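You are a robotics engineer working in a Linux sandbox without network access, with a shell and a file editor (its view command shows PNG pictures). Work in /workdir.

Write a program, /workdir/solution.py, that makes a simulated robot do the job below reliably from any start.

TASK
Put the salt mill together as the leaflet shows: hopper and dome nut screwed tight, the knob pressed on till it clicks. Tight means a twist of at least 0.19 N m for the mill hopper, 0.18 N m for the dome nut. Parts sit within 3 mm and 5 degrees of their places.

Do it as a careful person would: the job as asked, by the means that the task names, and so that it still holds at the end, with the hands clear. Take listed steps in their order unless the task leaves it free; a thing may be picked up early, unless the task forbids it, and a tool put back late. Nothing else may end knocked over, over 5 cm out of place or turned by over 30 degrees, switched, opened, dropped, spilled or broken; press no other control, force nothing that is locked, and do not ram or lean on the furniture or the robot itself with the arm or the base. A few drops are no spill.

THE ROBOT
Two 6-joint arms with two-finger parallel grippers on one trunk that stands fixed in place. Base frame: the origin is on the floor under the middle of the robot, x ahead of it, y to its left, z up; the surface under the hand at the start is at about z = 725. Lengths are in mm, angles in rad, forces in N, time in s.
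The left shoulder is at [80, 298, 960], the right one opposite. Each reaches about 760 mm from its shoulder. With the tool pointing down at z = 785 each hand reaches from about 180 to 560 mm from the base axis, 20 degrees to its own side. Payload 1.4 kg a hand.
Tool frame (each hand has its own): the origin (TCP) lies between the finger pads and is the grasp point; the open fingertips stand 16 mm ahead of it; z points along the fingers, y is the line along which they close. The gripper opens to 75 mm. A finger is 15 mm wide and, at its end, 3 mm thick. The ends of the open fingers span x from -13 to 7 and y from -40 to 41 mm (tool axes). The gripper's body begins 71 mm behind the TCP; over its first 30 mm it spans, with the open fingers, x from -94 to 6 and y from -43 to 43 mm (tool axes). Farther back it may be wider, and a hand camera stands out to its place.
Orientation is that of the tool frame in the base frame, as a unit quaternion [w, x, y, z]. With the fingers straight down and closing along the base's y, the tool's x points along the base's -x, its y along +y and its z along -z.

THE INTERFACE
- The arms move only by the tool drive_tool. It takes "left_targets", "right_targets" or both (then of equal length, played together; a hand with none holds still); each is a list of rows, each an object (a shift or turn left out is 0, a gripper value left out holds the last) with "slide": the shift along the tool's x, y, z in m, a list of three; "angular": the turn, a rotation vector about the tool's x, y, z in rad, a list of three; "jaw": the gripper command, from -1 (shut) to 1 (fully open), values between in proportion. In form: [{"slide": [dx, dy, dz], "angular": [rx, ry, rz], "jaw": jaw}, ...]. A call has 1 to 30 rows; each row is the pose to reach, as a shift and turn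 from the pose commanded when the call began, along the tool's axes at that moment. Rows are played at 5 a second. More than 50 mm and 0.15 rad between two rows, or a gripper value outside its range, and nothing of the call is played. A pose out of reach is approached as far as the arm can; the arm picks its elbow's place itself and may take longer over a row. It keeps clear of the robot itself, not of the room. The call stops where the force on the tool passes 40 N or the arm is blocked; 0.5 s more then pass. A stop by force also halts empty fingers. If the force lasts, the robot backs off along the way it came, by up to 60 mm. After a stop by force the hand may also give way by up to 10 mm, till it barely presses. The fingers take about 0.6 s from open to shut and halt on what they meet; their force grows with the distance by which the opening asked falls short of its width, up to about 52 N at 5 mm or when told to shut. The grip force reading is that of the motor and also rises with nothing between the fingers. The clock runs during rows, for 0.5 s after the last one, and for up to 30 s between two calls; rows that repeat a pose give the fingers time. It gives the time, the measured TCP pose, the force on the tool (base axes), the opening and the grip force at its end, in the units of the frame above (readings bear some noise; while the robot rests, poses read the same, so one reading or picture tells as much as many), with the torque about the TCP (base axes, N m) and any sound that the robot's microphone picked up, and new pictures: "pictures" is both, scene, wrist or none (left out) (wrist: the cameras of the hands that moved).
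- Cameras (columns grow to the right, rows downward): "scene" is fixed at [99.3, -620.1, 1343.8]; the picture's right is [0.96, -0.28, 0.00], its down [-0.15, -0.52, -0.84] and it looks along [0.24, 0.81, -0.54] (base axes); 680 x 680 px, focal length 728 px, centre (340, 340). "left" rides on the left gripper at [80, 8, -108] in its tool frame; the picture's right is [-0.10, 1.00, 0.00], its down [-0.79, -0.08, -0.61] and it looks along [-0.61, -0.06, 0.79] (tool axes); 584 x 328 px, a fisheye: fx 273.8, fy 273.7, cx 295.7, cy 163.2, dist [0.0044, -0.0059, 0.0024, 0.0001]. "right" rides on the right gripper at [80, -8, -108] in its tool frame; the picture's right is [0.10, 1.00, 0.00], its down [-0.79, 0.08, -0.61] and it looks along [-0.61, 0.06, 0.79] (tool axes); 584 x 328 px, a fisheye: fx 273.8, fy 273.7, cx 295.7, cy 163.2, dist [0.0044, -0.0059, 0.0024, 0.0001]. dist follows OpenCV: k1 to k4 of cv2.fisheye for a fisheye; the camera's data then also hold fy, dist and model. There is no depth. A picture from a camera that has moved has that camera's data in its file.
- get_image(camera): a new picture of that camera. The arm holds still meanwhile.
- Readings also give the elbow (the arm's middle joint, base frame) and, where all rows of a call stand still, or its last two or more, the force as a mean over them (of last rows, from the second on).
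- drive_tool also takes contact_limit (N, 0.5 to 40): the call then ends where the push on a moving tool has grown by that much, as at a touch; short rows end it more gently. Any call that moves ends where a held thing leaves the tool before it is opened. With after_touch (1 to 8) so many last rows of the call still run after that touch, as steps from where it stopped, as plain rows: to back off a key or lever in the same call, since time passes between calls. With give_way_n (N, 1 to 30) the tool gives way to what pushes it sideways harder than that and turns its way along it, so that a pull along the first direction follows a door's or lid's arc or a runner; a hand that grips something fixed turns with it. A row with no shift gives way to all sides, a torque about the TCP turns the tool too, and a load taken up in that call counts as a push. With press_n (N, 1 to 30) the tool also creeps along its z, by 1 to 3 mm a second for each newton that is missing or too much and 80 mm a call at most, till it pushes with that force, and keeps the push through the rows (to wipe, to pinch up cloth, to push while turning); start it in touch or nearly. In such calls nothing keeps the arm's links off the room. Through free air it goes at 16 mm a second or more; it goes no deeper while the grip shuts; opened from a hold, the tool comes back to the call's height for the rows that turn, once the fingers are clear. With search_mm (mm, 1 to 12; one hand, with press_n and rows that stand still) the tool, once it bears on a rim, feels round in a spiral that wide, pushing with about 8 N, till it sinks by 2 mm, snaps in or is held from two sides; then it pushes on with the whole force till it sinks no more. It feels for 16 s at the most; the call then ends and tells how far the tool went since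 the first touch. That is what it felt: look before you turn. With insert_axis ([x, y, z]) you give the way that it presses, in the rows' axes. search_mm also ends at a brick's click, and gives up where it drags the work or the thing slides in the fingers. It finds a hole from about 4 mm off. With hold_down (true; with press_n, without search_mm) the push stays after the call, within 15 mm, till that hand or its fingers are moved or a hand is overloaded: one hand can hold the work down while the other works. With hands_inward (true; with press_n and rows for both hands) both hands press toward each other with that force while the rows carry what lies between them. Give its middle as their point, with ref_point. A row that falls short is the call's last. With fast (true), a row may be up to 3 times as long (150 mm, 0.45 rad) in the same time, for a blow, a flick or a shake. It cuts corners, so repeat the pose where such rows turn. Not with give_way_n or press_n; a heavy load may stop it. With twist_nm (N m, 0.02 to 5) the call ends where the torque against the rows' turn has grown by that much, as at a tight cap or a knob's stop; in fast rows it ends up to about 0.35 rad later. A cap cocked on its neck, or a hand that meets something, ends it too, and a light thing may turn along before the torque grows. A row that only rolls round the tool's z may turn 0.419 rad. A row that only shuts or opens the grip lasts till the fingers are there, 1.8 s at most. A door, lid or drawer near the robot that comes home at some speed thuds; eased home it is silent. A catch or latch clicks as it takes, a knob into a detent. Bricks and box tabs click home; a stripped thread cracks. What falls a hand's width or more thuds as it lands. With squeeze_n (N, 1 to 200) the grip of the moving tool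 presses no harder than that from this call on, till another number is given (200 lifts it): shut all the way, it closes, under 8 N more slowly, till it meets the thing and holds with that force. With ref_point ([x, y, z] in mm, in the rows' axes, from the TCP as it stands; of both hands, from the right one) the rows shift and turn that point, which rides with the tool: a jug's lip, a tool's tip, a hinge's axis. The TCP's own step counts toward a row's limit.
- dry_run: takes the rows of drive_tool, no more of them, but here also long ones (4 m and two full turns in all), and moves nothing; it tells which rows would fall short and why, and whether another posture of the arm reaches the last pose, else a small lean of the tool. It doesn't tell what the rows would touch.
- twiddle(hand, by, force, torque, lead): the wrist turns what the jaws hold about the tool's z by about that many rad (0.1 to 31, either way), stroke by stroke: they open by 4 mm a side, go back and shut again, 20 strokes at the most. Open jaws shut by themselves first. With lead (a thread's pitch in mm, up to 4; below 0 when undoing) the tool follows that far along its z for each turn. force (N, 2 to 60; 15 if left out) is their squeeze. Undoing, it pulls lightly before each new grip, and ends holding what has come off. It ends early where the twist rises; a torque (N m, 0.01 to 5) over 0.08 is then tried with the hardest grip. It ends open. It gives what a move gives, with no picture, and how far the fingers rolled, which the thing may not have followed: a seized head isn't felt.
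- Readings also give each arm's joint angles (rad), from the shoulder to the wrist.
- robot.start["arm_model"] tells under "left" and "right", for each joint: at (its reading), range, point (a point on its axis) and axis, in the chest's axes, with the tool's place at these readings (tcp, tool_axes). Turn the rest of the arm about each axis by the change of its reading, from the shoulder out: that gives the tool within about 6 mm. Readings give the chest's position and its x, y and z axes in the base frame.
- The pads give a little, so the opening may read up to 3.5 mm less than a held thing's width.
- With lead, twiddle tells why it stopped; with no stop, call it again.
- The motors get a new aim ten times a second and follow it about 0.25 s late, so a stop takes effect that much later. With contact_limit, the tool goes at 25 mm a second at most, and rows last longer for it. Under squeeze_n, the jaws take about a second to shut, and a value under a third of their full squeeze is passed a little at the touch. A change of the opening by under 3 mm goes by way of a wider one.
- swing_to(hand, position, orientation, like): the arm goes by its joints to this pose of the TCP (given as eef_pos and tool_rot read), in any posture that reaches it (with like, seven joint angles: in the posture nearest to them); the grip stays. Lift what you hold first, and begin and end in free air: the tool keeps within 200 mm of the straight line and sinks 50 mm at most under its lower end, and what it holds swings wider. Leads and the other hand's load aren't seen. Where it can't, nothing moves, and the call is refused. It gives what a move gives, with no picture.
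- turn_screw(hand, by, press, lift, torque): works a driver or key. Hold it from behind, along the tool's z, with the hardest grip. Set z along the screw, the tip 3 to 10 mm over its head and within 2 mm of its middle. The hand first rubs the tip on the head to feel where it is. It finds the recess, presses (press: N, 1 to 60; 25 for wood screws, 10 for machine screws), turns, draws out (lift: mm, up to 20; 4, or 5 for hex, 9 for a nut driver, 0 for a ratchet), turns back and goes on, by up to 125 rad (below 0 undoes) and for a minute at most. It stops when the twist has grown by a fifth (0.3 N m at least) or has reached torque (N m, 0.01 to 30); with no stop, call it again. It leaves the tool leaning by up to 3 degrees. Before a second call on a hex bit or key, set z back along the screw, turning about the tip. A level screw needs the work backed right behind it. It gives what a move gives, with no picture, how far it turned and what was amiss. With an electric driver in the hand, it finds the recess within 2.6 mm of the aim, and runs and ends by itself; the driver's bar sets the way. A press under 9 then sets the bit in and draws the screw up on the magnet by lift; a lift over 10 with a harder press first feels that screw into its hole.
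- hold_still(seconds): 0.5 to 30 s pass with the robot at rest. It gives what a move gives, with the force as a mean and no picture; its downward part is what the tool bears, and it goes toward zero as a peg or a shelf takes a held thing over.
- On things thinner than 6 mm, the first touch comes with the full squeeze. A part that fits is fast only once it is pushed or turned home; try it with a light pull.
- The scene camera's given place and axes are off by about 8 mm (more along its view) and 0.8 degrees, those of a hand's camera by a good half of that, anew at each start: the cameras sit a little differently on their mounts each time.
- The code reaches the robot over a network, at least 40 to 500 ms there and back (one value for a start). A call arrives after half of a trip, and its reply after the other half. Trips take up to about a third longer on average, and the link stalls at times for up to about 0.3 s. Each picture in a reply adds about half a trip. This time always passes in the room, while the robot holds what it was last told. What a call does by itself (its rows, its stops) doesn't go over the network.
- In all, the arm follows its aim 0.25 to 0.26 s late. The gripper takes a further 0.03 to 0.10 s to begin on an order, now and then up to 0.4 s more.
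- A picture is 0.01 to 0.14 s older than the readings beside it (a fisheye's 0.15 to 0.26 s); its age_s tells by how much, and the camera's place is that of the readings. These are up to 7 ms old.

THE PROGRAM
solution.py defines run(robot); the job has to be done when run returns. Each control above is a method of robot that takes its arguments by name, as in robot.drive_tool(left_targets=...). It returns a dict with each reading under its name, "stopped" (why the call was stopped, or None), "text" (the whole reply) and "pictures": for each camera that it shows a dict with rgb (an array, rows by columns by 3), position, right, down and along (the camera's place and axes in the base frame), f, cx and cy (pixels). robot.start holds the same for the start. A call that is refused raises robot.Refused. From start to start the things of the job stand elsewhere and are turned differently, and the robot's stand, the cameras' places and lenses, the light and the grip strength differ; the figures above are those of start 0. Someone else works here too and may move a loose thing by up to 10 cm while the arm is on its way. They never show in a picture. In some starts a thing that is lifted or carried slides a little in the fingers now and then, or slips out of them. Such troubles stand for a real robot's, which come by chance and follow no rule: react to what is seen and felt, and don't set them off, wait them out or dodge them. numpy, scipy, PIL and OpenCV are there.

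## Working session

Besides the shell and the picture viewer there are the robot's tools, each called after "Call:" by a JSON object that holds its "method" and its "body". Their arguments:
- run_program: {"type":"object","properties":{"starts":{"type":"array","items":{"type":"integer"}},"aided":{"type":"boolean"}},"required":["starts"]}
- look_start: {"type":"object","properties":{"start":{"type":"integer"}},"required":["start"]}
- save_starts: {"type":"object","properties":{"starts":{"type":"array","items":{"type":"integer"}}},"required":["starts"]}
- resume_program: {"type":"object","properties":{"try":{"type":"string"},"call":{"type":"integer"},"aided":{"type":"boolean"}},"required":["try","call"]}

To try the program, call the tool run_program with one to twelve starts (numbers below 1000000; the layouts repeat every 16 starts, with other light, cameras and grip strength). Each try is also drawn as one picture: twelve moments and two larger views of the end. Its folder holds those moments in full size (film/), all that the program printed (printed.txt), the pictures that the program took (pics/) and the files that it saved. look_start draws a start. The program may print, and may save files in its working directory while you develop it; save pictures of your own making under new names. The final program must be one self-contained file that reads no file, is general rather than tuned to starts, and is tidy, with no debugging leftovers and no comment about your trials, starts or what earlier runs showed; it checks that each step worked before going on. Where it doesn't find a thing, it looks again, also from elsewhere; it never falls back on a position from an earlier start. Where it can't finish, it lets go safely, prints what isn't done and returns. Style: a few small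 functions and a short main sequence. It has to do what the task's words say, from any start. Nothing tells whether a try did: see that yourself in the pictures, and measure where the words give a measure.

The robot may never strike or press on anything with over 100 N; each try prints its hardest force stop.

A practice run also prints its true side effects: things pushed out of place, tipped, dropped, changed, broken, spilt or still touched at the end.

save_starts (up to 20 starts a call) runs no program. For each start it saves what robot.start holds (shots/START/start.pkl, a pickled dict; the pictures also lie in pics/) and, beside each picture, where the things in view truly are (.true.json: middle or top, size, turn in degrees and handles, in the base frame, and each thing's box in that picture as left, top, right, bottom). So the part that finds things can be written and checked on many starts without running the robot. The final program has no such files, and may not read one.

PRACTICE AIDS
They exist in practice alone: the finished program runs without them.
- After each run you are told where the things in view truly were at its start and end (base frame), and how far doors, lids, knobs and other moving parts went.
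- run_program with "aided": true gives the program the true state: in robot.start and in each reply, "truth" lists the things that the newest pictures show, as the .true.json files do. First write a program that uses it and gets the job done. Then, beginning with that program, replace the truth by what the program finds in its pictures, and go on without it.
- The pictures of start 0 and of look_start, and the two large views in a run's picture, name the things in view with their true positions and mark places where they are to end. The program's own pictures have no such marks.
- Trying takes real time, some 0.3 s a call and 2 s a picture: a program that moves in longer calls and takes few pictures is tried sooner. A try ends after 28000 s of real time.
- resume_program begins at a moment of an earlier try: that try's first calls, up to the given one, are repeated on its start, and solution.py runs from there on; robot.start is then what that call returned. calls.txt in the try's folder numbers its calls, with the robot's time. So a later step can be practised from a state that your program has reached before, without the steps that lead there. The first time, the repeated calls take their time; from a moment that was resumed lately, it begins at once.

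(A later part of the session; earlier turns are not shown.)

Call:
{"method": "resume_program", "body": {"try": "013_start3", "call": 365, "aided": true}}

```text
start 3: the program ran to its end; ended at 964 s after 58 calls; force stops 0; side effects: none; picture: runs/014_start3/film.png
truly, at the start (base frame, mm): mill drawer middle [377.0, 130.0, 746.0], turned -90.0 degrees; burr ring middle [521.0, 164.0, 735.0], turned -93.0 degrees; mill spindle middle [442.0, 223.0, 791.0], turned -79.0 degrees; hopper lid middle [363.0, -94.0, 737.0], turned -114.0 degrees; thrust collar middle [537.0, -201.0, 729.0], turned -24.0 degrees; mill crank middle [426.0, -209.0, 735.0], turned 19.0 degrees; mill hopper middle [354.0, 215.0, 752.0], turned 5.0 degrees; dome nut middle [304.0, 60.0, 735.0], turned -65.0 degrees; crank knob middle [326.0, -189.0, 742.0], turned -23.0 degrees; ale bottle middle [415.0, 440.0, 828.0], turned -82.0 degrees; handle end cap middle [330.0, 395.0, 734.0], turned -90.0 degrees; ale bottle middle [415.0, 340.0, 828.0], turned -104.0 degrees; ale bottle middle [520.0, 440.0, 828.0], turned -70.0 degrees; ale bottle middle [520.0, 340.0, 828.0], turned -95.0 degrees; caddy base middle [465.0, 615.0, 736.0], turned -90.0 degrees; salt mill base middle [500.0, 5.0, 766.0], turned -90.0 degrees
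truly, at the end (base frame, mm): mill drawer middle [455.0, 23.0, 758.0], turned -86.0 degrees; burr ring middle [474.0, 23.0, 807.0], turned -65.0 degrees; mill spindle middle [484.0, 18.0, 849.0], turned -104.0 degrees; hopper lid middle [468.0, 26.0, 865.0], turned -106.0 degrees; thrust collar middle [537.0, -201.0, 729.0], turned -24.0 degrees; mill crank middle [426.0, -209.0, 735.0], turned 19.0 degrees; mill hopper middle [473.0, 23.0, 825.0], turned -128.0 degrees; dome nut middle [304.0, 60.0, 735.0], turned -65.0 degrees; crank knob middle [326.0, -189.0, 742.0], turned -23.0 degrees; salt mill base middle [473.0, 23.0, 766.0], turned -86.0 degrees; leaflet middle [676.0, -2.0, 830.0], turned -92.0 degrees; spindle rest middle [440.0, 224.0, 733.0], turned -79.0 degrees; serving bowl middle [735.0, -165.0, 1105.0], turned 90.0 degrees; ale bottle middle [520.0, 340.0, 828.0], turned -95.0 degrees; ale bottle middle [415.0, 340.0, 828.0], turned -104.0 degrees; potato middle [849.0, 44.0, 1072.0], turned 113.0 degrees
[390 892s] CHECKPOINT hopper tight call 390 real 71 cpu 3
[423 964s] CHECKPOINT lid call 423 real 214 cpu 12
 (hover - 30) * UP) for goal in goals], sweep)
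    ~~~~~~~~~~~~~~^^^^^^^^^^^^^^^^^^^^^^^^^^^^^^^^^^^^^^^^^^^^^^^^^^^^^^^^^^^^^^^^^^^^^^^^^^^^
  File "solution.py", line 1114, in set_aside
    raise Trouble(f"there is no way to move the {name}")
<run_path>.Trouble: there is no way to move the collar

[423 964s] END real 226 cpu 23
```

```bash
cd /workdir; cut -c1-200 runs/014_start3/trace.txt
```

```text
[365 847s] restored /workdir/runs/013_start3/ck_365.key 0.8000000000000682
[368 852s]    strokes ['hopper'] 24.7 -35.3 -95.3 [0.0, 25.0, -0.0] true([473.0, 23.0] y-124.0 t0 z797.0)
[374 869s]    STOPPED stopped in row 3 (left hand): the torque grew by the amount asked; the commanded pose is now the measured one
[375 870s]    stroke ['hopper'] 57.2 true([473.0, 23.0] y-126.0 t0 z797.0)
[383 882s]    torque [] 0.339 -25.6 [-7.6, -4.0, 8.0, -11.2, -44.9, -98.0] [-6.7, -24.2, 19.3, -19.4, -24.1, -42.2]
[384 884s]    torque [] 0.342 -26.4 [-7.7, -3.9, 7.7, -10.6, -45.2, -97.9] [-7.2, -22.4, 15.6, -15.7, -25.7, -41.9]
[385 885s]    torque [] 0.326 -27.1 [-7.8, -3.4, 6.9, -9.6, -45.4, -97.9] [-6.8, -21.7, 14.2, -13.8, -24.3, -40.9]
[386 886s]    torque [] 0.372 -27.5 [-7.8, -3.2, 6.3, -8.9, -45.5, -97.8] [-7.2, -23.4, 17.3, -17.2, -25.3, -45.1]
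[390 892s] CHECKPOINT hopper tight call 390 real 71 cpu 3
[392 899s]    measure lid 1 q0.61 d [ 0.  -0.1 -0.3] r [-0. -0. -0.] at [ 353.4 -101.6  724.3] -0 sup [56] true([363.0, -94.0] y-114.0 t0 z725.0)
[398 907s]    grip lid 1 q0.63 d [ 1.  -0.5 -0.1] r [1.2 0.4 0. ] at [ 354.6 -101.8  724. ] 0 sup [25] true([363.0, -93.0] y-114.0 t0 z725.0)
[402 919s]    measure base 5 q0.58 d [0.5 0.4 0.8] r [-0.   0.   0.2] at [466.2  13.2 725.5] 2 sup [156] true([473.0, 23.0] y-86.0 t0 z725.0)
[402 919s]    measure spindle 1 q0.53 d [-0.2 -0.1  0.2] r [-0.8 -1.1 -0. ] at [467.1  12.9 792.4] -13 sup [156] true([474.0, 23.0] y-103.0 t0 z787.0)
[402 919s]    grip lid 1 q0.76 d [-0.5  0.5 -0.2] r [ 1.2  1.5 -0. ] at [467.   14.4 910.1] 33 sup [156] true([474.0, 25.0] y-82.0 t0 z911.0)
[407 928s]    offered ['lid'] [1.6, -2.6, 2.1] true([470.0, 27.0] y-82.0 t3 z909.0)
[408 928s]    measure base 5 q0.59 d [ 0.2  0.1 -0.2] r [-0.  -0.   0.1] at [466.4  13.2 725.3] 2 sup [178] true([473.0, 23.0] y-86.0 t0 z725.0)
[408 928s]    measure spindle 1 q0.55 d [-0.3  0.7  0.1] r [-0.3 -1.1 -0. ] at [467.1  13.7 792.2] -12 sup [178] true([474.0, 23.0] y-103.0 t0 z787.0)
[408 928s]    grip lid 1 q0.70 d [ 0.   0.1 -0.1] r [ 0.3 -0.2 -0. ] at [464.6  16.  909.4] 32 sup [178] true([470.0, 27.0] y-82.0 t3 z909.0)
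[413 937s]    offered ['lid'] [2.3, -2.4, -0.0] true([467.0, 28.0] y-82.0 t2 z910.0)
[414 939s]    sunk ['lid'] [-0.5, -0.0, 3.1] 0 true([469.0, 26.0] y-82.0 t3 z906.0)
[415 941s]    sunk ['lid'] [-5.0, 4.3, 3.6] 0 true([474.0, 21.0] y-82.0 t4 z905.0)
[416 946s]    sunk ['lid'] [-3.6, 2.2, 3.4] 1.5 true([472.0, 24.0] y-83.0 t4 z905.0)
[417 952s]    sunk ['lid'] [-2.7, 2.6, 3.5] 3.0 true([472.0, 24.0] y-82.0 t5 z905.0)
[418 957s]    sunk ['lid'] [-3.1, 3.5, 2.4] 4.5 true([472.0, 23.0] y-82.0 t4 z905.0)
[418 957s]    short ['lid'] 61.6 true([472.0, 23.0] y-82.0 t4 z905.0)
[422 962s]    measure lid 1 q0.18 d [-0.7  0.5  3.6] r [-0.3  1.1  0. ] at [462.2  15.2 912.5] 32 sup [214] true([468.0, 26.0] y-106.0 t84 z824.0)
[422 962s]    height ['lid'] 183.6 true([468.0, 26.0] y-106.0 t84 z824.0)
[423 964s] CHECKPOINT lid call 423 real 214 cpu 12
[423 964s]     Traceback (most recent call last):
  File "solution.py", line 1440, in run
    try: main(REC)
         ~~~~^^^^^
  File "solution.py", line 1449, in main
    b.stack('collar'); checkpoint(b,'collar',10)
    ~~~~~~~^^^^^^^^^^
  File "solution.py", line 1324, in stack
    arm, hand, watchers = self.offer(name)
                          ~~~~~~~~~~^^^^^^
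  File "solution.py", line 1299, in offer
    arm, goal = self.fetch(name, spun(upright(spot + fits.seat * UP, heading(self.poses["base"])), yaws), fits.over - fits.seat,
                ~~~~~~~~~~^^^^^^^^^^^^^^^^^^^^^^^^^^^^^^^^^^^^^^^^^^^^^^^^^^^^^^^^^^^^^^^^^^^^^^^^^^^^^^^^^^^^^^^^^^^^^^^^^^^^^^
                           [(ELBOW_ROOM, self.poses["base"])], sweep)
                           ^^^^^^^^^^^^^^^^^^^^^^^^^^^^^^^^^^^^^^^^^^
  File "solution.py", line 1133, in fetch
    self.set_aside(name, keep_free, [moved(goal, (hover - 30) * UP) for goal in goals], sweep)
    ~~~~~~~~~~~~~~^^^^^^^^^^^^^^^^^^^^^^^^^^^^^^^^^^^^^^^^^^^^^^^^^^^^^^^^^^^^^^^^^^^^^^^^^^^^
  File "solution.py", line 1114, in set_aside
    raise Trouble(f"there is no way to move the {name}")
<run_path>.Trouble: there is no way to move the collar

[423 964s] END real 226 cpu 23
```

```bash
cd /workdir; ls; wc -l src/*.py dev/*.py; cat mk.sh; ls runs
```

```text
G0.pkl
__pycache__
core.py
dev
lib0.py
mk.sh
old
pics
runs
shots
solution.py
src
start0
t.py
t2.py
t3.py
util.py
v
  143 src/a_geometry.py
  226 src/b_camera.py
  209 src/c_shapes.py
  148 src/d_arm.py
   58 src/e_find.py
  202 src/f_bench.py
  153 src/g_hands.py
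  240 src/h_steps.py
   63 dev/rec.py
   30 dev/x1.py
   13 dev/x2.py
   17 dev/x3.py
   47 dev/x4.py
   22 dev/x5.py
 1571 total
#!/bin/bash
cd /workdir; cat src/*.py dev/rec.py "$@" > solution.py; python3 -m py_compile solution.py
002_start10
003_start0
004_start0
004_start3
005_start0
005_start3
006_start0
007_start0
008_start0
009_start0
009_start6
009_start9
010_start0
010_start1
010_start2
010_start3
011_start3
012_start3
013_start3
014_start3
```

```bash
cd /workdir; cat src/a_geometry.py src/b_camera.py
```

```text
from collections import namedtuple
from itertools import combinations, product

import cv2
import numpy as np
from scipy.sparse import coo_matrix
from scipy.sparse.csgraph import connected_components
from scipy.spatial import ConvexHull
from scipy.spatial.distance import cdist
from scipy.spatial.transform import Rotation

TABLE = 725.0
UP = np.array([0.0, 0.0, 1.0])
SIGN = {"left": -1, "right": 1}


# ---------------------------------------------------------------- geometry

def rot(vector):
    return Rotation.from_rotvec(vector).as_matrix()


def rotvec(matrix):
    return Rotation.from_matrix(matrix).as_rotvec()


def turn(axis, angle):
    """Rotation about the x, y or z axis (0, 1 or 2)."""
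    matrix, (i, j) = np.eye(3), ((1, 2), (2, 0), (0, 1))[axis]
    matrix[i, i] = matrix[j, j] = np.cos(angle)
    matrix[j, i], matrix[i, j] = np.sin(angle), -np.sin(angle)
    return matrix


def frame(position=(0, 0, 0), rotation=np.eye(3)):
    pose = np.eye(4)
    pose[:3, :3], pose[:3, 3] = rotation, position
    return pose


def upright(position, yaw=0.0):
    return frame(position, turn(2, yaw))


def tool(position, yaw=0.0, pitch=0.0, roll=0.0):
    """Tool pose: fingers down, leaning forward by pitch and heading along yaw (degrees)."""
    yaw, pitch, roll = np.radians([yaw, pitch, roll])
    return frame(position, turn(2, yaw) @ turn(1, np.pi - pitch) @ turn(0, roll))


def tool_angles(pose):
    return Rotation.from_matrix(pose[:3, :3] * [-1, 1, -1]).as_euler("ZYX", degrees=True) * [1, -1, -1]


def moved(pose, shift):
    return frame(shift) @ pose


def apply(pose, points):
    return np.asarray(points, float) @ pose[:3, :3].T + pose[:3, 3]


def inverse(pose):
    return frame(-pose[:3, :3].T @ pose[:3, 3], pose[:3, :3].T)


def heading(pose):
    return np.arctan2(pose[1, 0], pose[0, 0])


def wrap(angle, period=2 * np.pi):
    return (angle + period / 2) % period - period / 2


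def tilt(pose):
    return np.arccos(np.clip(pose[2, 2], -1, 1))


def unit(vectors):
    return vectors / np.maximum(np.linalg.norm(vectors, axis=-1, keepdims=True), 1e-9)


def skew(vectors):
    return np.cross(np.eye(3), vectors[..., None, :])


# ---------------------------------------------------------------- the arm's kinematics

LINKS = np.array([(0, 0, 0), (20, 0, 0), (0, 0, 264), (-60, 0, 245), (0, 0, 73.9), (0, 0, 0), (44, 0, 166.4)])
AXES = (2, 1, 1, 1, 0, 2)
LOWEST = np.array([-1.6, -1.45, 0.45, -1.47, 0.12, -1.98])
HIGHEST = np.array([1.9, 1.95, 2.9, 1.47, 3.02, 1.98])
MASSES = ((1.5, (0, 0, 130)), (1.0, (-55, 0, 125)), (0.5, (-50, 0, 55)), (0.4, (0, 0, 0)), (0.65, (5, 0, 75)))


def shoulder(side):
    return np.array([60.0, -300.0 * SIGN[side], 960.0])


def senses(side):
    return np.array([SIGN[side], 1, 1, 1, SIGN[side], SIGN[side]])


def chain(side, q):
    """Frames of the six links and of the tool."""
    angles = senses(side) * (q - [0, 0, 0, 0, np.pi / 2, 0])
    frames = [frame(shoulder(side))]
    for link, axis, angle in zip(LINKS, AXES, angles):
        frames.append(frames[-1] @ frame(link, turn(axis, angle)))
    return np.array(frames[1:] + [frames[-1] @ frame(LINKS[6])])


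def jacobian(side, frames, point):
    axes = frames[range(6), :3, AXES] * senses(side)[:, None]
    return np.vstack([np.cross(axes, point - frames[:6, :3, 3]).T, axes.T])


def gravity_torque(side, frames):
    torque = np.zeros(6)
    for link, (mass, centre) in enumerate(MASSES, 1):
        torque[:link + 1] -= 0.00981 * mass * jacobian(side, frames, apply(frames[link], centre))[2, :link + 1]
    return torque


def joints_for(side, pose):
    """Joint angles for a tool pose; beyond its reach the elbow is straight."""
    wrist = apply(pose, -LINKS[6]) - shoulder(side)
    azimuth = np.arctan2(wrist[1], wrist[0])
    local = turn(2, -azimuth) @ pose[:3, :3]
    swing, lean = -np.arcsin(np.clip(local[1, 2], -1, 1)), np.arctan2(local[0, 2], local[2, 2]) % (2 * np.pi)
    roll = heading(turn(0, -swing) @ turn(1, -lean) @ local)
    out = np.hypot(*wrist[:2]) - LINKS[1, 0] - LINKS[4, 2] * np.sin(lean)
    high = wrist[2] - LINKS[4, 2] * np.cos(lean)
    upper, fore = np.linalg.norm(LINKS[2:4], axis=1)
    bend = np.arccos(np.clip((out ** 2 + high ** 2 - upper ** 2 - fore ** 2) / (2 * upper * fore), -1, 1))
    lift = np.arctan2(out, high) - np.arctan2(fore * np.sin(bend), upper + fore * np.cos(bend))
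    elbow = bend + np.arctan2(-LINKS[3, 0], LINKS[3, 2])
    return senses(side) * [azimuth, lift, elbow, lean - lift - elbow, swing, roll] + [0, 0, 0, 0, np.pi / 2, 0]


def slack(q):
    """How far the joints are from their limits (rad)."""
    return min(np.min(q - LOWEST), np.min(HIGHEST - q))


# ---------------------------------------------------------------- hand cameras and calibration by sight

# An arm's errors: joint offsets (rad), sag (rad per N m), camera shift (mm) and camera turn (rad).
USUAL_ERRORS = np.r_[np.zeros(7), 0.0008, 0.001, 0.008, 0.01, np.zeros(7)]
ERROR_SPREAD = np.r_[0.03, 0.01, 0.01, 0.04, 0.04, 0.06, 1e-6, 0.0005, 0.001, 0.004, 0.005, 1e-6, 6, 4, 6, [0.006] * 3]
PLAY = np.array([0.0025, 0.002, 0.002, 0.0025, 0.003, 0.003])
SIFT = cv2.SIFT_create(contrastThreshold=0.012, enable_precise_upscale=True)


def camera_mount(side):
    along = unit(np.array([-0.6083, 0.0608 * SIGN[side], 0.7914]))
    right = unit(np.cross(along, -UP)) * -1
    return frame((79.6, -7.96 * SIGN[side], -107.6), np.array([right, np.cross(along, right), along]).T)


def true_joints(side, q, errors):
    return q + errors[:6] + errors[6:12] * gravity_torque(side, chain(side, q))


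def finger_corners(opening, sign):
    tip = [(x, sign * (opening / 2 + y), 16) for x in (-6, 6) for y in (0, 3)]
    root = [(x, sign * (opening / 2 + y), -62) for x in (-90, 6) for y in (0, 24)]
    return np.array(tip + root, float)


class View:
    """A picture of a hand camera, with the pose from which it was taken."""

    def __init__(self, side, picture, opening, lag, stand):
        self.side, self.rgb, self.opening, self.stand = side, picture["rgb"], opening, stand
        self.focal = np.array([picture["f"], picture["fy"]])
        self.centre = np.array([picture["cx"], picture["cy"]])
        self.bend = np.r_[np.array(picture["dist"])[::-1], 1.0]
        axes = Rotation.from_matrix(np.array([picture["right"], picture["down"], picture["along"]]).T).as_matrix()
        self.q = joints_for(side, frame(picture["position"], axes) @ inverse(camera_mount(side))) + lag
        self.load = gravity_torque(side, chain(side, self.q))
        self.play = np.zeros(6)
        self.place(USUAL_ERRORS)
        self.tones = cv2.GaussianBlur(np.sqrt(self.rgb.astype(np.float32) + 10), (0, 0), 0.6)
        self.free = self.free_of_hand()
        keys, words = SIFT.detectAndCompute(cv2.cvtColor(self.rgb, cv2.COLOR_RGB2GRAY), self.free)
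        self.spots = np.array([key.pt for key in keys]).reshape(-1, 2)
        self.words = np.sqrt(words / words.sum(1, keepdims=True)) if keys else np.zeros((0, 128), np.float32)

    def place(self, errors):
        """Sets the pose of hand and camera; returns its derivative by the arm's errors."""
        frames = self.stand @ chain(self.side, self.q + errors[:6] + errors[6:12] * self.load + self.play)
        self.hand, mount = frames[6], camera_mount(self.side)
        self.pose = self.hand @ frame(mount[:3, 3] + errors[12:15], rot(errors[15:]) @ mount[:3, :3])
        joints = jacobian(self.side, frames, self.pose[:3, 3])
        return np.hstack([joints, joints * self.load, np.kron(np.eye(2), self.hand[:3, :3])])

    def pixels(self, points):
        local = (points - self.pose[:3, 3]) @ self.pose[:3, :3]
        off = np.maximum(np.hypot(local[..., 0], local[..., 1]), 1e-9)
        angle = np.arctan2(off, local[..., 2])
        return local[..., :2] * (angle * np.polyval(self.bend, angle ** 2) / off)[..., None] * self.focal + self.centre

    def slopes(self, points):
        """Derivative of the pixels by the points."""
        return np.stack([self.pixels(points + 0.01 * step) - self.pixels(points) for step in np.eye(3)], -1) * 100

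    def rays(self, pixels):
        flat = (pixels - self.centre) / self.focal
        angle = bent = np.linalg.norm(flat, axis=-1, keepdims=True)
        for _ in range(3):
            angle = bent / np.polyval(self.bend, angle ** 2)
        return np.concatenate([unit(flat) * np.sin(angle), np.cos(angle)], -1) @ self.pose[:3, :3].T

    def shows(self, pixels):
        size = np.array(self.rgb.shape[1::-1])
        return (np.abs(pixels - size / 2) < size / 2 - 8).all(-1) & (np.linalg.norm(pixels - self.centre, axis=-1) < 275)

    def colour(self, points):
        """Median log of red and of blue over green at the points that are in view."""
        pixels = self.pixels(points)
        tones = self.tones[tuple(pixels[self.shows(pixels)].astype(int).T[::-1])]
        return np.median(2 * np.log(tones[:, ::2] / tones[:, 1:2]), 0) if len(tones) else np.zeros(2)

    def sees(self, points):
        """Which points are in the picture and clear of the hand."""
        pixels = self.pixels(points)
        seen = self.shows(pixels)
        seen[seen] = self.free[tuple(pixels[seen].astype(int).T[::-1])]
        return seen

    def cover(self, points, margin=0):
        """Mask of the convex hull of points."""
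        mask = np.zeros(self.rgb.shape[:2], np.uint8)
        cv2.fillConvexPoly(mask, cv2.convexHull(np.round(self.pixels(points)).astype(np.int32)), 1)
        return cv2.dilate(mask, np.ones((2 * margin + 1,) * 2, np.uint8))

    def free_of_hand(self, margin=12):
        rows, columns = np.indices(self.rgb.shape[:2])
        free = (np.hypot(columns - self.centre[0], rows - self.centre[1]) < 285).astype(np.uint8)
        body = [(x, y, -60) for x in (-90, 6) for y in np.linspace(-50, 50, 5)] + [(10, y, -100) for y in (-50, 50)]
        for corners in (finger_corners(self.opening, 1), finger_corners(self.opening, -1), body):
            free &= 1 - self.cover(apply(self.hand, corners), margin)
        return free


def alike(words, others, allowed=None):
    """Index pairs of features that clearly match each other."""
    distance = np.sqrt(np.maximum(2 - 2 * words @ others.T, 0))
    if min(distance.shape) < 2:
        return np.zeros(0, int), np.zeros(0, int)
    if allowed is not None:
        distance[~allowed] = 0.7
    best, (first, second) = distance.argmin(1), np.partition(distance, 1, 1)[:, :2].T
    good = np.nonzero((first < 0.75 * second) & (distance.argmin(0)[best] == np.arange(len(best))))[0]
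    return good, best[good]


def tracks_in(views):
    """Features seen in three views or more, as rows of (track, view, feature)."""
    starts = np.cumsum([0] + [len(view.spots) for view in views])
    links = []
    for i, j in combinations(range(len(views)), 2):
        a, b = alike(views[i].words, views[j].words)
        if len(a) >= 16:
            rays = [view.rays(view.spots[k]) @ view.pose[:3, :3] for view, k in ((views[i], a), (views[j], b))]
            _, fits = cv2.findEssentialMat(*[r[:, :2] / r[:, 2:] for r in rays], np.eye(3), cv2.RANSAC, 0.99, 0.004)
            if fits is not None and fits.sum() >= 14:
                links.append(np.c_[starts[i] + a, starts[j] + b][fits.ravel() > 0])
    links = np.vstack(links)
    _, track = connected_components(coo_matrix((np.ones(len(links)), links.T), (starts[-1],) * 2), directed=False)
    owner = np.searchsorted(starts, np.arange(starts[-1]), "right") - 1
    size = np.bincount(track)
    good = (size >= 3) & (np.bincount(np.unique(np.c_[track, owner], axis=0)[:, 0]) == size)
    keep = np.nonzero(good[track])[0]
    return np.unique(track[keep], return_inverse=True)[1], owner[keep], keep - starts[owner[keep]]


def sightings(view, points, spots, scale):
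    """Robustly weighted pixel errors, with their derivatives by the points and by the camera's pose."""
    miss = view.pixels(points) - spots
    weight = 2.5 / (1 + (miss ** 2).sum(1) / scale ** 2) ** (0.5 if scale > 1 else 1)
    by_point = view.slopes(points) * weight[:, None, None]
    by_pose = np.concatenate([-by_point, by_point @ skew(points - view.pose[:3, 3])], 2)
    return miss * weight[:, None], by_point, by_pose


class Sight:
    """Landmarks of the room, and the errors of both arms as their cameras reveal them."""

    def __init__(self, views):
        self.errors = {side: USUAL_ERRORS for side in SIGN}
        track, owner, feature = tracks_in(views)
        seen = [(track[owner == k], view.spots[feature[owner == k]]) for k, view in enumerate(views)]
        lines, ends = np.zeros((track.max() + 1, 3, 3)) + 1e-3 * np.eye(3), np.zeros((track.max() + 1, 3, 1))
        for view, (index, spots) in zip(views, seen):
            rays = view.rays(spots)
            across = np.eye(3) - rays[:, :, None] * rays[:, None, :]
            lines[index] += across
            ends[index] += across @ view.pose[:3, 3:]
        self.points = np.linalg.solve(lines, ends + 1e-3 * np.array([[500], [0], [TABLE]]))[..., 0]
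        for step in range(22):
            spread = self.adjust(views, seen, max(0.8, 25 * 0.78 ** step))
        self.spread = {side: spread[18 * k:18 * k + 18, 18 * k:18 * k + 18] for k, side in enumerate(SIGN)}
        self.remember(views, seen, [view.words[feature[owner == k]] for k, view in enumerate(views)])

    def adjust(self, views, seen, scale):
        """One step of bundle adjustment."""
        count, size = len(views), 36 + 6 * len(views)
        poses, pull = np.zeros((6 * count, 6 * count)), np.zeros(6 * count)
        points, drag = np.zeros((len(self.points), 3, 3)) + 1e-5 * np.eye(3), np.zeros((len(self.points), 3))
        mixed, by_error = np.zeros((len(self.points), 3, 6 * count)), np.zeros((6 * count, size))
        for k, (view, (index, spots)) in enumerate(zip(views, seen)):
            own, arm = slice(6 * k, 6 * k + 6), 18 * list(SIGN).index(view.side)
            by_error[own, arm:arm + 18] = view.place(self.errors[view.side])
            by_error[own, 36 + 6 * k:42 + 6 * k] = by_error[own, arm:arm + 6]
            miss, by_point, by_pose = sightings(view, self.points[index], spots, scale)
            poses[own, own] = np.einsum("nij,nik->jk", by_pose, by_pose)
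            pull[own] = np.einsum("nij,ni->j", by_pose, miss)
            points[index] += by_point.transpose(0, 2, 1) @ by_point
            drag[index] += np.einsum("nij,ni->nj", by_point, miss)
            mixed[index, :, own] = by_point.transpose(0, 2, 1) @ by_pose
        solved = np.linalg.solve(points, np.concatenate([mixed, drag[..., None]], 2))
        reduced = np.c_[poses, pull] - mixed.reshape(-1, 6 * count).T @ solved.reshape(-1, 6 * count + 1)
        prior = np.r_[ERROR_SPREAD, ERROR_SPREAD, np.tile(PLAY, count)] ** -2
        state = np.concatenate(list(self.errors.values()) + [view.play for view in views])
        spread = np.linalg.inv(by_error.T @ reduced[:, :-1] @ by_error + np.diag(prior))
        step = -spread @ (by_error.T @ reduced[:, -1] + prior * (state - np.r_[USUAL_ERRORS, USUAL_ERRORS, np.zeros(6 * count)]))
        self.points -= solved @ np.r_[by_error @ step, 1]
        self.errors = dict(zip(SIGN, (state + step)[:36].reshape(2, 18)))
        for view, play in zip(views, (state + step)[36:].reshape(-1, 6)):
            view.play = play
            view.place(self.errors[view.side])
        return spread

    def remember(self, views, seen, words):
        """Keeps the landmarks that are well placed, each with its looks from all views."""
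        kept, firmness = [], np.zeros((len(self.points), 3, 3))
        for view, (index, spots), word in zip(views, seen, words):
            good = np.linalg.norm(view.pixels(self.points[index]) - spots, axis=1) < 1.0
            slopes = view.slopes(self.points[index[good]])
            firmness[index[good]] += slopes.transpose(0, 2, 1) @ slopes
            kept.append((index[good], word[good]))
        index, word = map(np.concatenate, zip(*kept))
        firm = (np.linalg.eigvalsh(firmness)[:, 0] > 0.01) & (np.bincount(index, minlength=len(firmness)) >= 3)
        self.owner, self.words = index[firm[index]], word[firm[index]]

    def locate(self, view):
        """Finds a new view's true pose from the landmarks, and learns the arm's errors further."""
        errors, prior = self.errors[view.side], np.diag(np.r_[np.zeros(18), PLAY ** -2])
        prior[:18, :18] = np.linalg.inv(self.spread[view.side])
        view.place(errors)
        points = self.points[self.owner]
        distance = np.sqrt(np.maximum(2 - 2 * view.words @ self.words.T, 0))
        distance[cdist(view.spots, view.pixels(points)) > 14] = 1
        good = np.nonzero(distance.min(1) < 0.5)[0]
        points, spots, change = points[distance[good].argmin(1)], view.spots[good], np.zeros(24)
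        for scale in (8, 5, 3, 2, 1.2, 0.9, 0.9, 0.9):
            by_error = view.place(errors + change[:18])
            miss, _, by_pose = sightings(view, points, spots, scale)
            slopes = 0.5 * by_pose.reshape(-1, 6) @ np.c_[by_error, by_error[:, :6]]
            spread = np.linalg.inv(slopes.T @ slopes + prior)
            change -= spread @ (slopes.T @ miss.ravel() * 0.5 + prior @ change)
            view.play = change[18:]
        self.errors[view.side] = errors + change[:18]
        self.spread[view.side] = spread[:18, :18]
        view.place(self.errors[view.side])
        view.support = int((np.linalg.norm(view.pixels(points) - spots, axis=1) < 1.2).sum())
        return view
```

```bash
cd /workdir; cat src/c_shapes.py src/d_arm.py
```

```text
# ---------------------------------------------------------------- shapes

def pairs(curve):
    return np.stack([curve[:-1], curve[1:]], 1)


class Lathe:
    """A solid of revolution; its profile runs from the foot outward and up, as (radius, height)."""

    def __init__(self, profile, pose=np.eye(4), sharp=0.6):
        self.profile, self.pose, self.sharp = np.array(profile, float), pose, sharp
        (_, low), (radius, high) = self.profile.min(0), self.profile.max(0)
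        self.corners = apply(pose, list(product((-radius, radius), (-radius, radius), (low, high))))
        self.corner = np.array([0, low - 40])
        width, height = ((self.profile.max(0) + 40 - self.corner) * 4).astype(int)
        inside = np.zeros((height, width), np.uint8)
        cv2.fillPoly(inside, [np.round((self.profile - self.corner) * 4).astype(np.int32)], 1)
        self.field = (cv2.distanceTransform(1 - inside, cv2.DIST_L2, 5) - cv2.distanceTransform(inside, cv2.DIST_L2, 5)).T / 4

    def distance(self, points):
        local = apply(inverse(self.pose), points)
        cell = (np.stack([np.hypot(local[..., 0], local[..., 1]), local[..., 2]], -1) - self.corner) * 4 + 0.5
        near = np.clip(cell, 0, np.array(self.field.shape) - 1)
        return self.field[near[..., 0].astype(int), near[..., 1].astype(int)] + np.abs(cell - near).max(-1) / 4

    def edges(self, eye, step):
        """Short lines, as pairs of points, that show as edges from the eye: sharp rims and the outline."""
        eye, lines = apply(inverse(self.pose), eye), [np.zeros((0, 2, 3))]
        spokes = lambda angle, at: np.stack(np.broadcast_arrays(at[0] * np.cos(angle), at[0] * np.sin(angle), at[1]), -1)
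        grazing = lambda at, way: at[0] * way[1] + (eye[2] - at[1]) * way[0]
        bearing, away = np.arctan2(eye[1], eye[0]), np.hypot(*eye[:2]) + 1e-6
        ends = np.roll(self.profile, -1, 0)
        ways = unit(ends - self.profile)
        for start, end, way, before in zip(self.profile, ends, ways, np.roll(ways, 1, 0)):
            if start[0] > 0:
                angles = np.linspace(0, 2 * np.pi, int(6.3 * start[0] / step) + 6)
                facing = [away * np.cos(angles[1:] - angles[1] / 2) * w[1] > grazing(start, w) for w in (way, before)]
                lines.append(pairs(spokes(bearing + angles, start))[(facing[0] != facing[1]) | (way @ before < self.sharp)])
            if way[1] > 0.1:
                at = np.linspace(start, end, int(np.linalg.norm(end - start) / step) + 2).T
                side = grazing(at, way) / (away * way[1])
                if np.abs(side).max() < 1:
                    lines += [pairs(spokes(bearing + sign * np.arccos(side), at)) for sign in (-1, 1)]
        return apply(self.pose, np.vstack(lines))


class Hull:
    """A convex solid given by its corners."""

    def __init__(self, corners):
        self.corners = np.array(corners, float)
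        hull = ConvexHull(self.corners)
        self.planes = np.unique(hull.equations.round(6), axis=0)
        self.lines = {tuple(sorted(np.delete(corner, k))) for face, corner in enumerate(hull.simplices) for k in range(3)
                      if hull.equations[face, :3] @ hull.equations[hull.neighbors[face, k], :3] < 0.9}

    def distance(self, points):
        return (points @ self.planes[:, :3].T + self.planes[:, 3]).max(-1)

    def edges(self, eye, step):
        ends = [self.corners[list(line)] for line in self.lines]
        return np.vstack([pairs(np.linspace(a, b, int(np.linalg.norm(b - a) / step) + 2)) for a, b in ends])


def box(xs, ys, zs):
    return Hull(list(product(xs, ys, zs)))


def ring(inner, outer, low, high, pose=np.eye(4)):
    return Lathe([(inner, low), (outer, low), (outer, high), (inner, high)], pose)


def dome(radius, low, high):
    return [(radius * np.cos(a), low + (high - low) * np.sin(a)) for a in np.linspace(0, np.pi / 2, 7)[:-1]] + [(0, high)]


class Shape:
    """Several solids. tint is the log of red and of blue over green, compared with the table's."""

    def __init__(self, *solids, tint=None):
        self.solids, self.tint = solids, tint
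        corners = np.vstack([solid.corners for solid in solids])
        self.low, self.high = corners.min(0), corners.max(0)
        self.middle, self.half = (self.low + self.high) / 2, (self.high - self.low) / 2
        scattered = np.random.default_rng(0).uniform(self.low, self.high, (3000, 3))
        self.inside = scattered[self.distance(scattered, 1) < -0.5][:120]

    def distance(self, points, reach):
        nearest = (np.abs(points - self.middle) - self.half).max(-1)
        near = nearest < reach
        if near.any():
            nearest[near] = np.min([solid.distance(points[near]) for solid in self.solids], 0)
        return nearest


def distance_to(things, points, reach=1):
    """Distance of points from the nearest of things (pairs of shape and pose); it is exact within reach."""
    nearest = np.full(np.shape(points)[:-1], 999.0)
    for shape, pose in things:
        nearest = np.minimum(nearest, shape.distance(apply(inverse(pose), points), reach))
    return nearest


# Each part has its origin in the middle of its foot; the base's bay and the drawer's front face -x.
SHAPES = {
    "base": Shape(box((-57.2, 57.2), (-57.2, 57.2), (0, 11.3)), box((-44.6, 44.6), (29.4, 44.6), (11.3, 51)),
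                  box((-44.6, 44.6), (-44.6, -29.4), (11.3, 51)), box((35, 44.6), (-29.4, 29.4), (11.3, 51)),
                  box((-44.6, 44.6), (-44.6, 44.6), (51, 65.5)), box((-49.6, 49.6), (-49.6, 49.6), (65.5, 71.3)),
                  Lathe([(18.2, 71.3), (24, 71.3), (24, 80.4), (22.7, 81.7), (19.5, 81.7), (18.2, 80.4)], sharp=0.8)),
    "hopper": Shape(ring(25.1, 28.7, 0, 55), tint=(0.39, -0.35)),
    "drawer": Shape(box((-39, 39), (23, 28), (0, 36)), box((-39, 39), (-28, -23), (0, 36)), box((34, 39), (-23, 23), (0, 36)),
                    box((-39, 34), (-23, 23), (0, 4)), box((-45, -39), (-35, 35), (0, 42)),
                    Lathe([(0, 0), (2.5, 0), (2.5, 9), (8, 10), (8, 16), (5, 19), (0, 19)], frame((-45, 0, 21), turn(1, -np.pi / 2)))),
    "lid": Shape(Lathe([(6.8, 0), (24.3, 0), (24.3, 5), (28.8, 5), (28.8, 9), (13, 9), (13, 23.5), (6.8, 23.5)]), tint=(-0.26, 0.35)),
    "burr ring": Shape(ring(12.4, 17.7, 0, 19.5), tint=(-0.18, 0.24)),
    "collar": Shape(ring(5, 16.6, 0, 9), tint=(0.66, 0.32)),
    "crank": Shape(ring(4.4, 12.2, 0, 10), box((11, 77.5), (-6, 6), (0, 5)), ring(0, 3.2, 5, 20, frame((70, 0, 0))), tint=(-0.21, 0.39)),
    "spindle rest": Shape(box((-30, 30), (-30, 30), (0, 15.5)), tint=(-0.08, 0.05)),
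    "spindle": Shape(Lathe([(0, 0), (2.5, 0), (2.5, 10), (11.5, 10), (6, 26), (6, 87), (4.4, 87), (4.4, 109), (2.9, 109), (2.9, 121), (0, 121)])),
    "dome nut": Shape(Lathe([(0, 0), (13.1, 0)] + dome(13.1, 10, 20)), tint=(0.02, -0.45)),
    "knob": Shape(Lathe([(0, 0), (10.6, 0), (13, 9), (14.5, 17)] + dome(14.8, 22, 34)), tint=(-0.07, 0.0)),
}
FINGER = [(x, y, z) for z, xs, ys in ((16, (-3, 7), (0, 2)), (-55, (-70, 7), (0, 26))) for x in xs for y in ys]
FINGERS = {sign: Shape(Hull(np.array(FINGER) * [1, sign, 1])) for sign in (-1, 1)}
PALM = Shape(box((-94, 7), (-70, 70), (-110, -52)), box((-75, -13), (-31, 31), (-195, -110)))


def hand_shapes(pose, opening):
    return [(PALM, pose)] + [(FINGERS[sign], pose @ frame((0, sign * opening / 2, 0))) for sign in (-1, 1)]


# ---------------------------------------------------------------- fitting shapes to pictures

SIGHT_LINE = np.r_[1.2, 2.2, np.arange(3.5, 40, 2.5), np.arange(42, 150, 5)][:, None, None]


def edges_of(shape, pose, eye, step):
    return apply(pose, np.vstack([solid.edges(apply(inverse(pose), eye), step) for solid in shape.solids])).transpose(1, 0, 2)


def outline(things, view, others):
    """Points on the visible edges of things, with their pixels and the edges' normals there."""
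    eye = view.pose[:3, 3]
    starts, ends = np.hstack([edges_of(shape, pose, eye, max(np.linalg.norm(eye - pose[:3, 3]) / 90, shape.half.min() / 7))
                              for shape, pose in things])
    points = (starts + ends) / 2
    pixels, along = view.pixels(points), view.pixels(ends) - view.pixels(starts)
    seen = view.shows(pixels) & (np.linalg.norm(along, axis=1) > 0.8)
    line = points[seen] + SIGHT_LINE * unit(eye - points[seen])
    seen[seen] = ((distance_to(things + others, line) > -0.6).all(0)
                  & (distance_to(hand_shapes(view.hand, view.opening), line[2:]) > 0.7).all(0))
    return points[seen], pixels[seen], unit(along[seen]) @ [[0, 1], [-1, 0]]


def edge_strength(view, pixels, normals, reach):
    """How strongly the picture shows an edge at half-pixel steps along the normals, from 0 to 1."""
    offsets = np.arange(-2 * reach - 1, 2 * reach + 2)[:, None] / 2
    lines = [pixels[:, None] + offsets * normals[:, None] + side * normals[:, None, ::-1] * [1, -1] for side in (-1.2, 0, 1.2)]
    colours = sum(cv2.remap(view.tones, line.astype(np.float32), None, cv2.INTER_CUBIC) for line in lines) / 3
    change = np.linalg.norm(colours[:, 2:] - colours[:, :-2], axis=2)
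    return change / (change + 0.5)


def fit(things, views, spread, others, pivot, axes=np.eye(3)):
    """Fits things as one body to the edges in views. spread is the uncertainty: 3 shifts along axes, 3 turns about pivot.

    Returns the body's motion, and the share of the expected edges that were found, less what chance would give.
    """
    spread, motion = np.maximum(spread, 1e-5), np.eye(4)
    change, chance = np.zeros(6), np.random.default_rng(0)
    for reach, scales in ((16, (1, 1, 0.5, 0.25, 0.1)), (8, (0.2, 0.1)), (4, ())):
        slopes, strengths = [], []
        for view in views:
            points, pixels, normals = outline([(shape, motion @ pose) for shape, pose in things], view, others)
            if len(points):
                across = np.einsum("ni,nij->nj", normals, view.slopes(points))
                slopes.append(np.c_[across @ axes, np.cross(points - pivot - axes @ change[:3], across) @ axes])
                strengths.append(edge_strength(view, pixels, normals, reach))
        if sum(map(len, slopes)) < 12:
            return np.eye(4), 0.0
        slopes, strengths = np.vstack(slopes), np.vstack(strengths)
        step = np.zeros(6)
        for scale in scales:
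            tries = step + np.r_[np.zeros((1, 6)), chance.normal(size=(1200, 6))] * spread * scale
            cells = np.clip(np.round(2 * (tries @ slopes.T + reach)), 0, 4 * reach).astype(int)
            scores = strengths[np.arange(len(slopes)), cells].mean(1) - 0.004 * (((change + tries) / spread) ** 2).sum(1)
            step = tries[scores.argmax()]
        step, share = snap(slopes, strengths, step, change, spread)
        change = change + step
        motion = frame(pivot + axes @ change[:3], rot(axes @ change[3:])) @ frame(-pivot)
    return motion, share


def snap(slopes, strengths, step, change, spread):
    """Refines a step of the pose so that each point falls on the nearest edge."""
    before, middle, after = strengths[:, :-2], strengths[:, 1:-1], strengths[:, 2:]
    peaks = np.where((middle > before) & (middle >= after), middle, 0)
    places = np.arange(middle.shape[1]) - middle.shape[1] // 2 + (after - before) / np.maximum(4 * middle - 2 * before - 2 * after, 1e-6)
    rows = np.arange(len(slopes))
    for width in (1.4, 1.0, 0.8, 0.7, 0.7):
        misses = places / 2 - (slopes @ step)[:, None]
        pulls = peaks ** 2 * np.exp(-0.5 * (misses / width) ** 2)
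        miss, weight = misses[rows, pulls.argmax(1)], pulls.max(1) * 4
        step = step + np.linalg.solve(slopes.T @ (slopes * weight[:, None]) + np.diag(spread ** -2),
                                      slopes.T @ (weight * miss) - (change + step) / spread ** 2)
    clear = peaks > 0.3
    return step, (clear & (np.abs(misses) < 0.8)).any(1).mean() - 1.6 * (clear & (np.abs(misses) > 0.8)).mean()


# ---------------------------------------------------------------- moving a soft arm

STIFFNESS = np.array([80.0, 80, 80, 40, 10, 10])
FRICTION = np.array([0.004, 0.022, 0.015, 0.0145, 0.0118, 0.0133])
BACKLASH = np.array([0.0027, 0.001, 0.0, 0.0005, 0.0023, 0.0015])


class Trouble(Exception):
    """A step did not go as planned; it may be tried again."""


def between(start, end, step):
    """Poses on the straight way from start to end."""
    a, b = tool_angles(start), tool_angles(end)
    count = int(max(np.linalg.norm(end[:3, 3] - start[:3, 3]) / step, np.linalg.norm(b - a) / 5)) + 1
    return [tool(row[:3], *row[3:]) for row in np.linspace(np.r_[start[:3, 3], a], np.r_[end[:3, 3], b], count + 1)[1:]]


class Arm:
    """One arm. Poses are true ones; q are the motors' readings and aim is their command."""

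    def __init__(self, robot, side):
        self.robot, self.side = robot, side
        self.stand, self.errors, self.play, self.lag = np.eye(4), USUAL_ERRORS, np.zeros(6), np.zeros(6)
        self.q, self.sag, self.held, self.grip = np.zeros(6), np.zeros(6), None, None
        self.read(robot.start)
        self.relax()

    def read(self, reply):
        rotation = Rotation.from_quat(np.roll(reply[f"{self.side}_tool_rot"], -1)).as_matrix()
        q = joints_for(self.side, frame(reply[f"{self.side}_eef_pos"], rotation))
        self.lag = np.clip(self.lag - (q - self.q), -BACKLASH, BACKLASH)
        self.play = self.play * np.exp(-4 * np.abs(q - self.q).max())
        self.q, self.opening, self.text = q, reply[f"{self.side}_grip_width"], reply["text"]

    def relax(self):
        """Commands the pose in which the arm stands, which ends any push and makes the command known."""
        self.aim = np.clip(self.q, LOWEST - 0.04, HIGHEST + 0.04)
        pose = chain(self.side, self.aim)[6]
        quaternion = np.roll(Rotation.from_matrix(pose[:3, :3]).as_quat(), 1)
        self.read(self.robot.swing_to(hand=self.side, position=pose[:3, 3].tolist(), orientation=quaternion.tolist()))

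    @property
    def joints(self):
        return true_joints(self.side, self.q + self.lag, self.errors) + self.play

    @property
    def pose(self):
        return self.frames(self.joints)[6]

    def frames(self, joints):
        return self.stand @ chain(self.side, joints)

    def joints_at(self, pose):
        return joints_for(self.side, inverse(self.stand) @ pose)

    def readings_at(self, pose):
        joints = self.joints_at(pose)
        q = joints - (self.joints - self.q)
        return q + joints - self.play - true_joints(self.side, q + self.lag, self.errors)

    def lead(self, q, force, torque=(0, 0, 0)):
        """By how much the command must lead the joints for the hand to exert a force (N) and torque (N m)."""
        frames = self.frames(q + self.joints - self.q)
        return jacobian(self.side, frames, frames[6, :3, 3]).T @ np.r_[np.array(force) / 1000, torque] / STIFFNESS

    def drive(self, aims, opening=None, **options):
        """Plays joint commands as rows."""
        jaw = {} if opening is None else {"jaw": float(np.clip(opening / 37.5 - 1, -1, 1))}
        aims = self.smoothed(aims)
        for first in range(0, len(aims), 30):
            part, back = aims[first:first + 30], inverse(chain(self.side, self.aim)[6])
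            steps = [back @ chain(self.side, aim)[6] for aim in part]
            rows = [{"slide": (step[:3, 3] / 1000).tolist(), "angular": rotvec(step[:3, :3]).tolist(), **jaw} for step in steps]
            reply = self.robot.drive_tool(**{f"{self.side}_targets": rows}, **options)
            self.read(reply)
            self.aim = part[-1]
            if reply["stopped"]:
                self.relax()
                raise Trouble(reply["stopped"])

    def aims_for(self, poses):
        """Commands that lead each joint through poses by its friction."""
        aims, expected = [self.aim], self.q
        for q in map(self.readings_at, poses):
            way = np.sign(q - expected) * (np.abs(q - expected) > 0.002)
            kept = np.clip(aims[-1], expected + self.sag - FRICTION, expected + self.sag + FRICTION)
            aims.append(np.where(way, q + self.sag + way * (FRICTION + BACKLASH) + np.abs(way) * self.lag, kept))
            expected = np.where(way, q, expected)
        return aims[1:]

    def smoothed(self, aims):
        """Puts in commands between those that are too far apart for a row."""
        rows, rest = [self.aim], list(np.clip(aims, LOWEST - 0.04, HIGHEST + 0.04))
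        while rest:
            step = inverse(chain(self.side, rows[-1])[6]) @ chain(self.side, rest[0])[6]
            if np.linalg.norm(step[:3, 3]) > 48 or np.linalg.norm(rotvec(step[:3, :3])) > 0.145:
                rest.insert(0, (rows[-1] + rest[0]) / 2)
            else:
                rows.append(rest.pop(0))
        return rows[1:]

    def follow(self, poses, opening=None, force=(0, 0, 0), rest=1, **options):
        aims = [aim + self.lead(aim, force) for aim in self.aims_for(poses)]
        self.drive(aims + aims[-1:] * rest, opening, **options)

    def go(self, pose, step=25, **how):
        self.follow(between(self.pose, pose, step), **how)

    def rise(self, height, step=10):
        self.go(moved(self.pose, height * UP), step)

    def jaws(self, opening, **options):
        self.drive([self.aim] * 2, opening, **options)

    def nudge(self, change):
        """Turns joints by a small change, pushing on where they stick."""
        way = np.sign(change) * (np.abs(change) > 0.001)
        least = way * (self.q + self.sag + change) + 0.7 * FRICTION
        aim = np.where(way, way * np.maximum(way * (self.aim + change), least), self.aim)
        self.drive([aim, aim])

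    def settle(self, goal, point=(0, 0, 0), tolerance=0.5, height=2.0, tries=10):
        """Brings a point of the hand to where the goal has it; the last millimetres are made by the wrist."""
        for _ in range(tries):
            frames = self.frames(self.joints)
            miss = apply(goal, point) - apply(frames[6], point)
            twist = rotvec(goal[:3, :3] @ frames[6, :3, :3].T)
            if np.hypot(*miss[:2]) < tolerance and abs(miss[2]) < height and np.abs(twist).max() < 0.025:
                return
            weights = np.r_[1 / tolerance, 1 / tolerance, 1 / height, [50] * 3]
            slopes = jacobian(self.side, frames, apply(frames[6], point)) * weights[:, None]
            wanted, free = np.r_[miss, twist] * weights, [3, 4, 5]
            change = np.linalg.lstsq(slopes[:, free], wanted, rcond=None)[0]
            if np.abs(wanted - slopes[:, free] @ change).max() > 0.95:
                free, change = range(6), np.linalg.solve(slopes, wanted)
            self.nudge(np.eye(6)[:, free] @ change)

    def learn_sag(self, before):
        """After a free move from the joint angles before, notes where the middle of each joint's friction lies."""
        way = np.sign(self.q - before) * (np.abs(self.q - before) > 0.012)
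        lead = (self.aim - self.q - way * FRICTION - self.sag).clip(-0.012, 0.012)
        self.sag = self.sag + np.abs(way) * lead * [0, 0.2, 0.2, 0.15, 0, 0]

    def picture(self):
        return View(self.side, self.robot.get_image(camera=self.side)["pictures"][self.side], self.opening, self.lag, self.stand)
```

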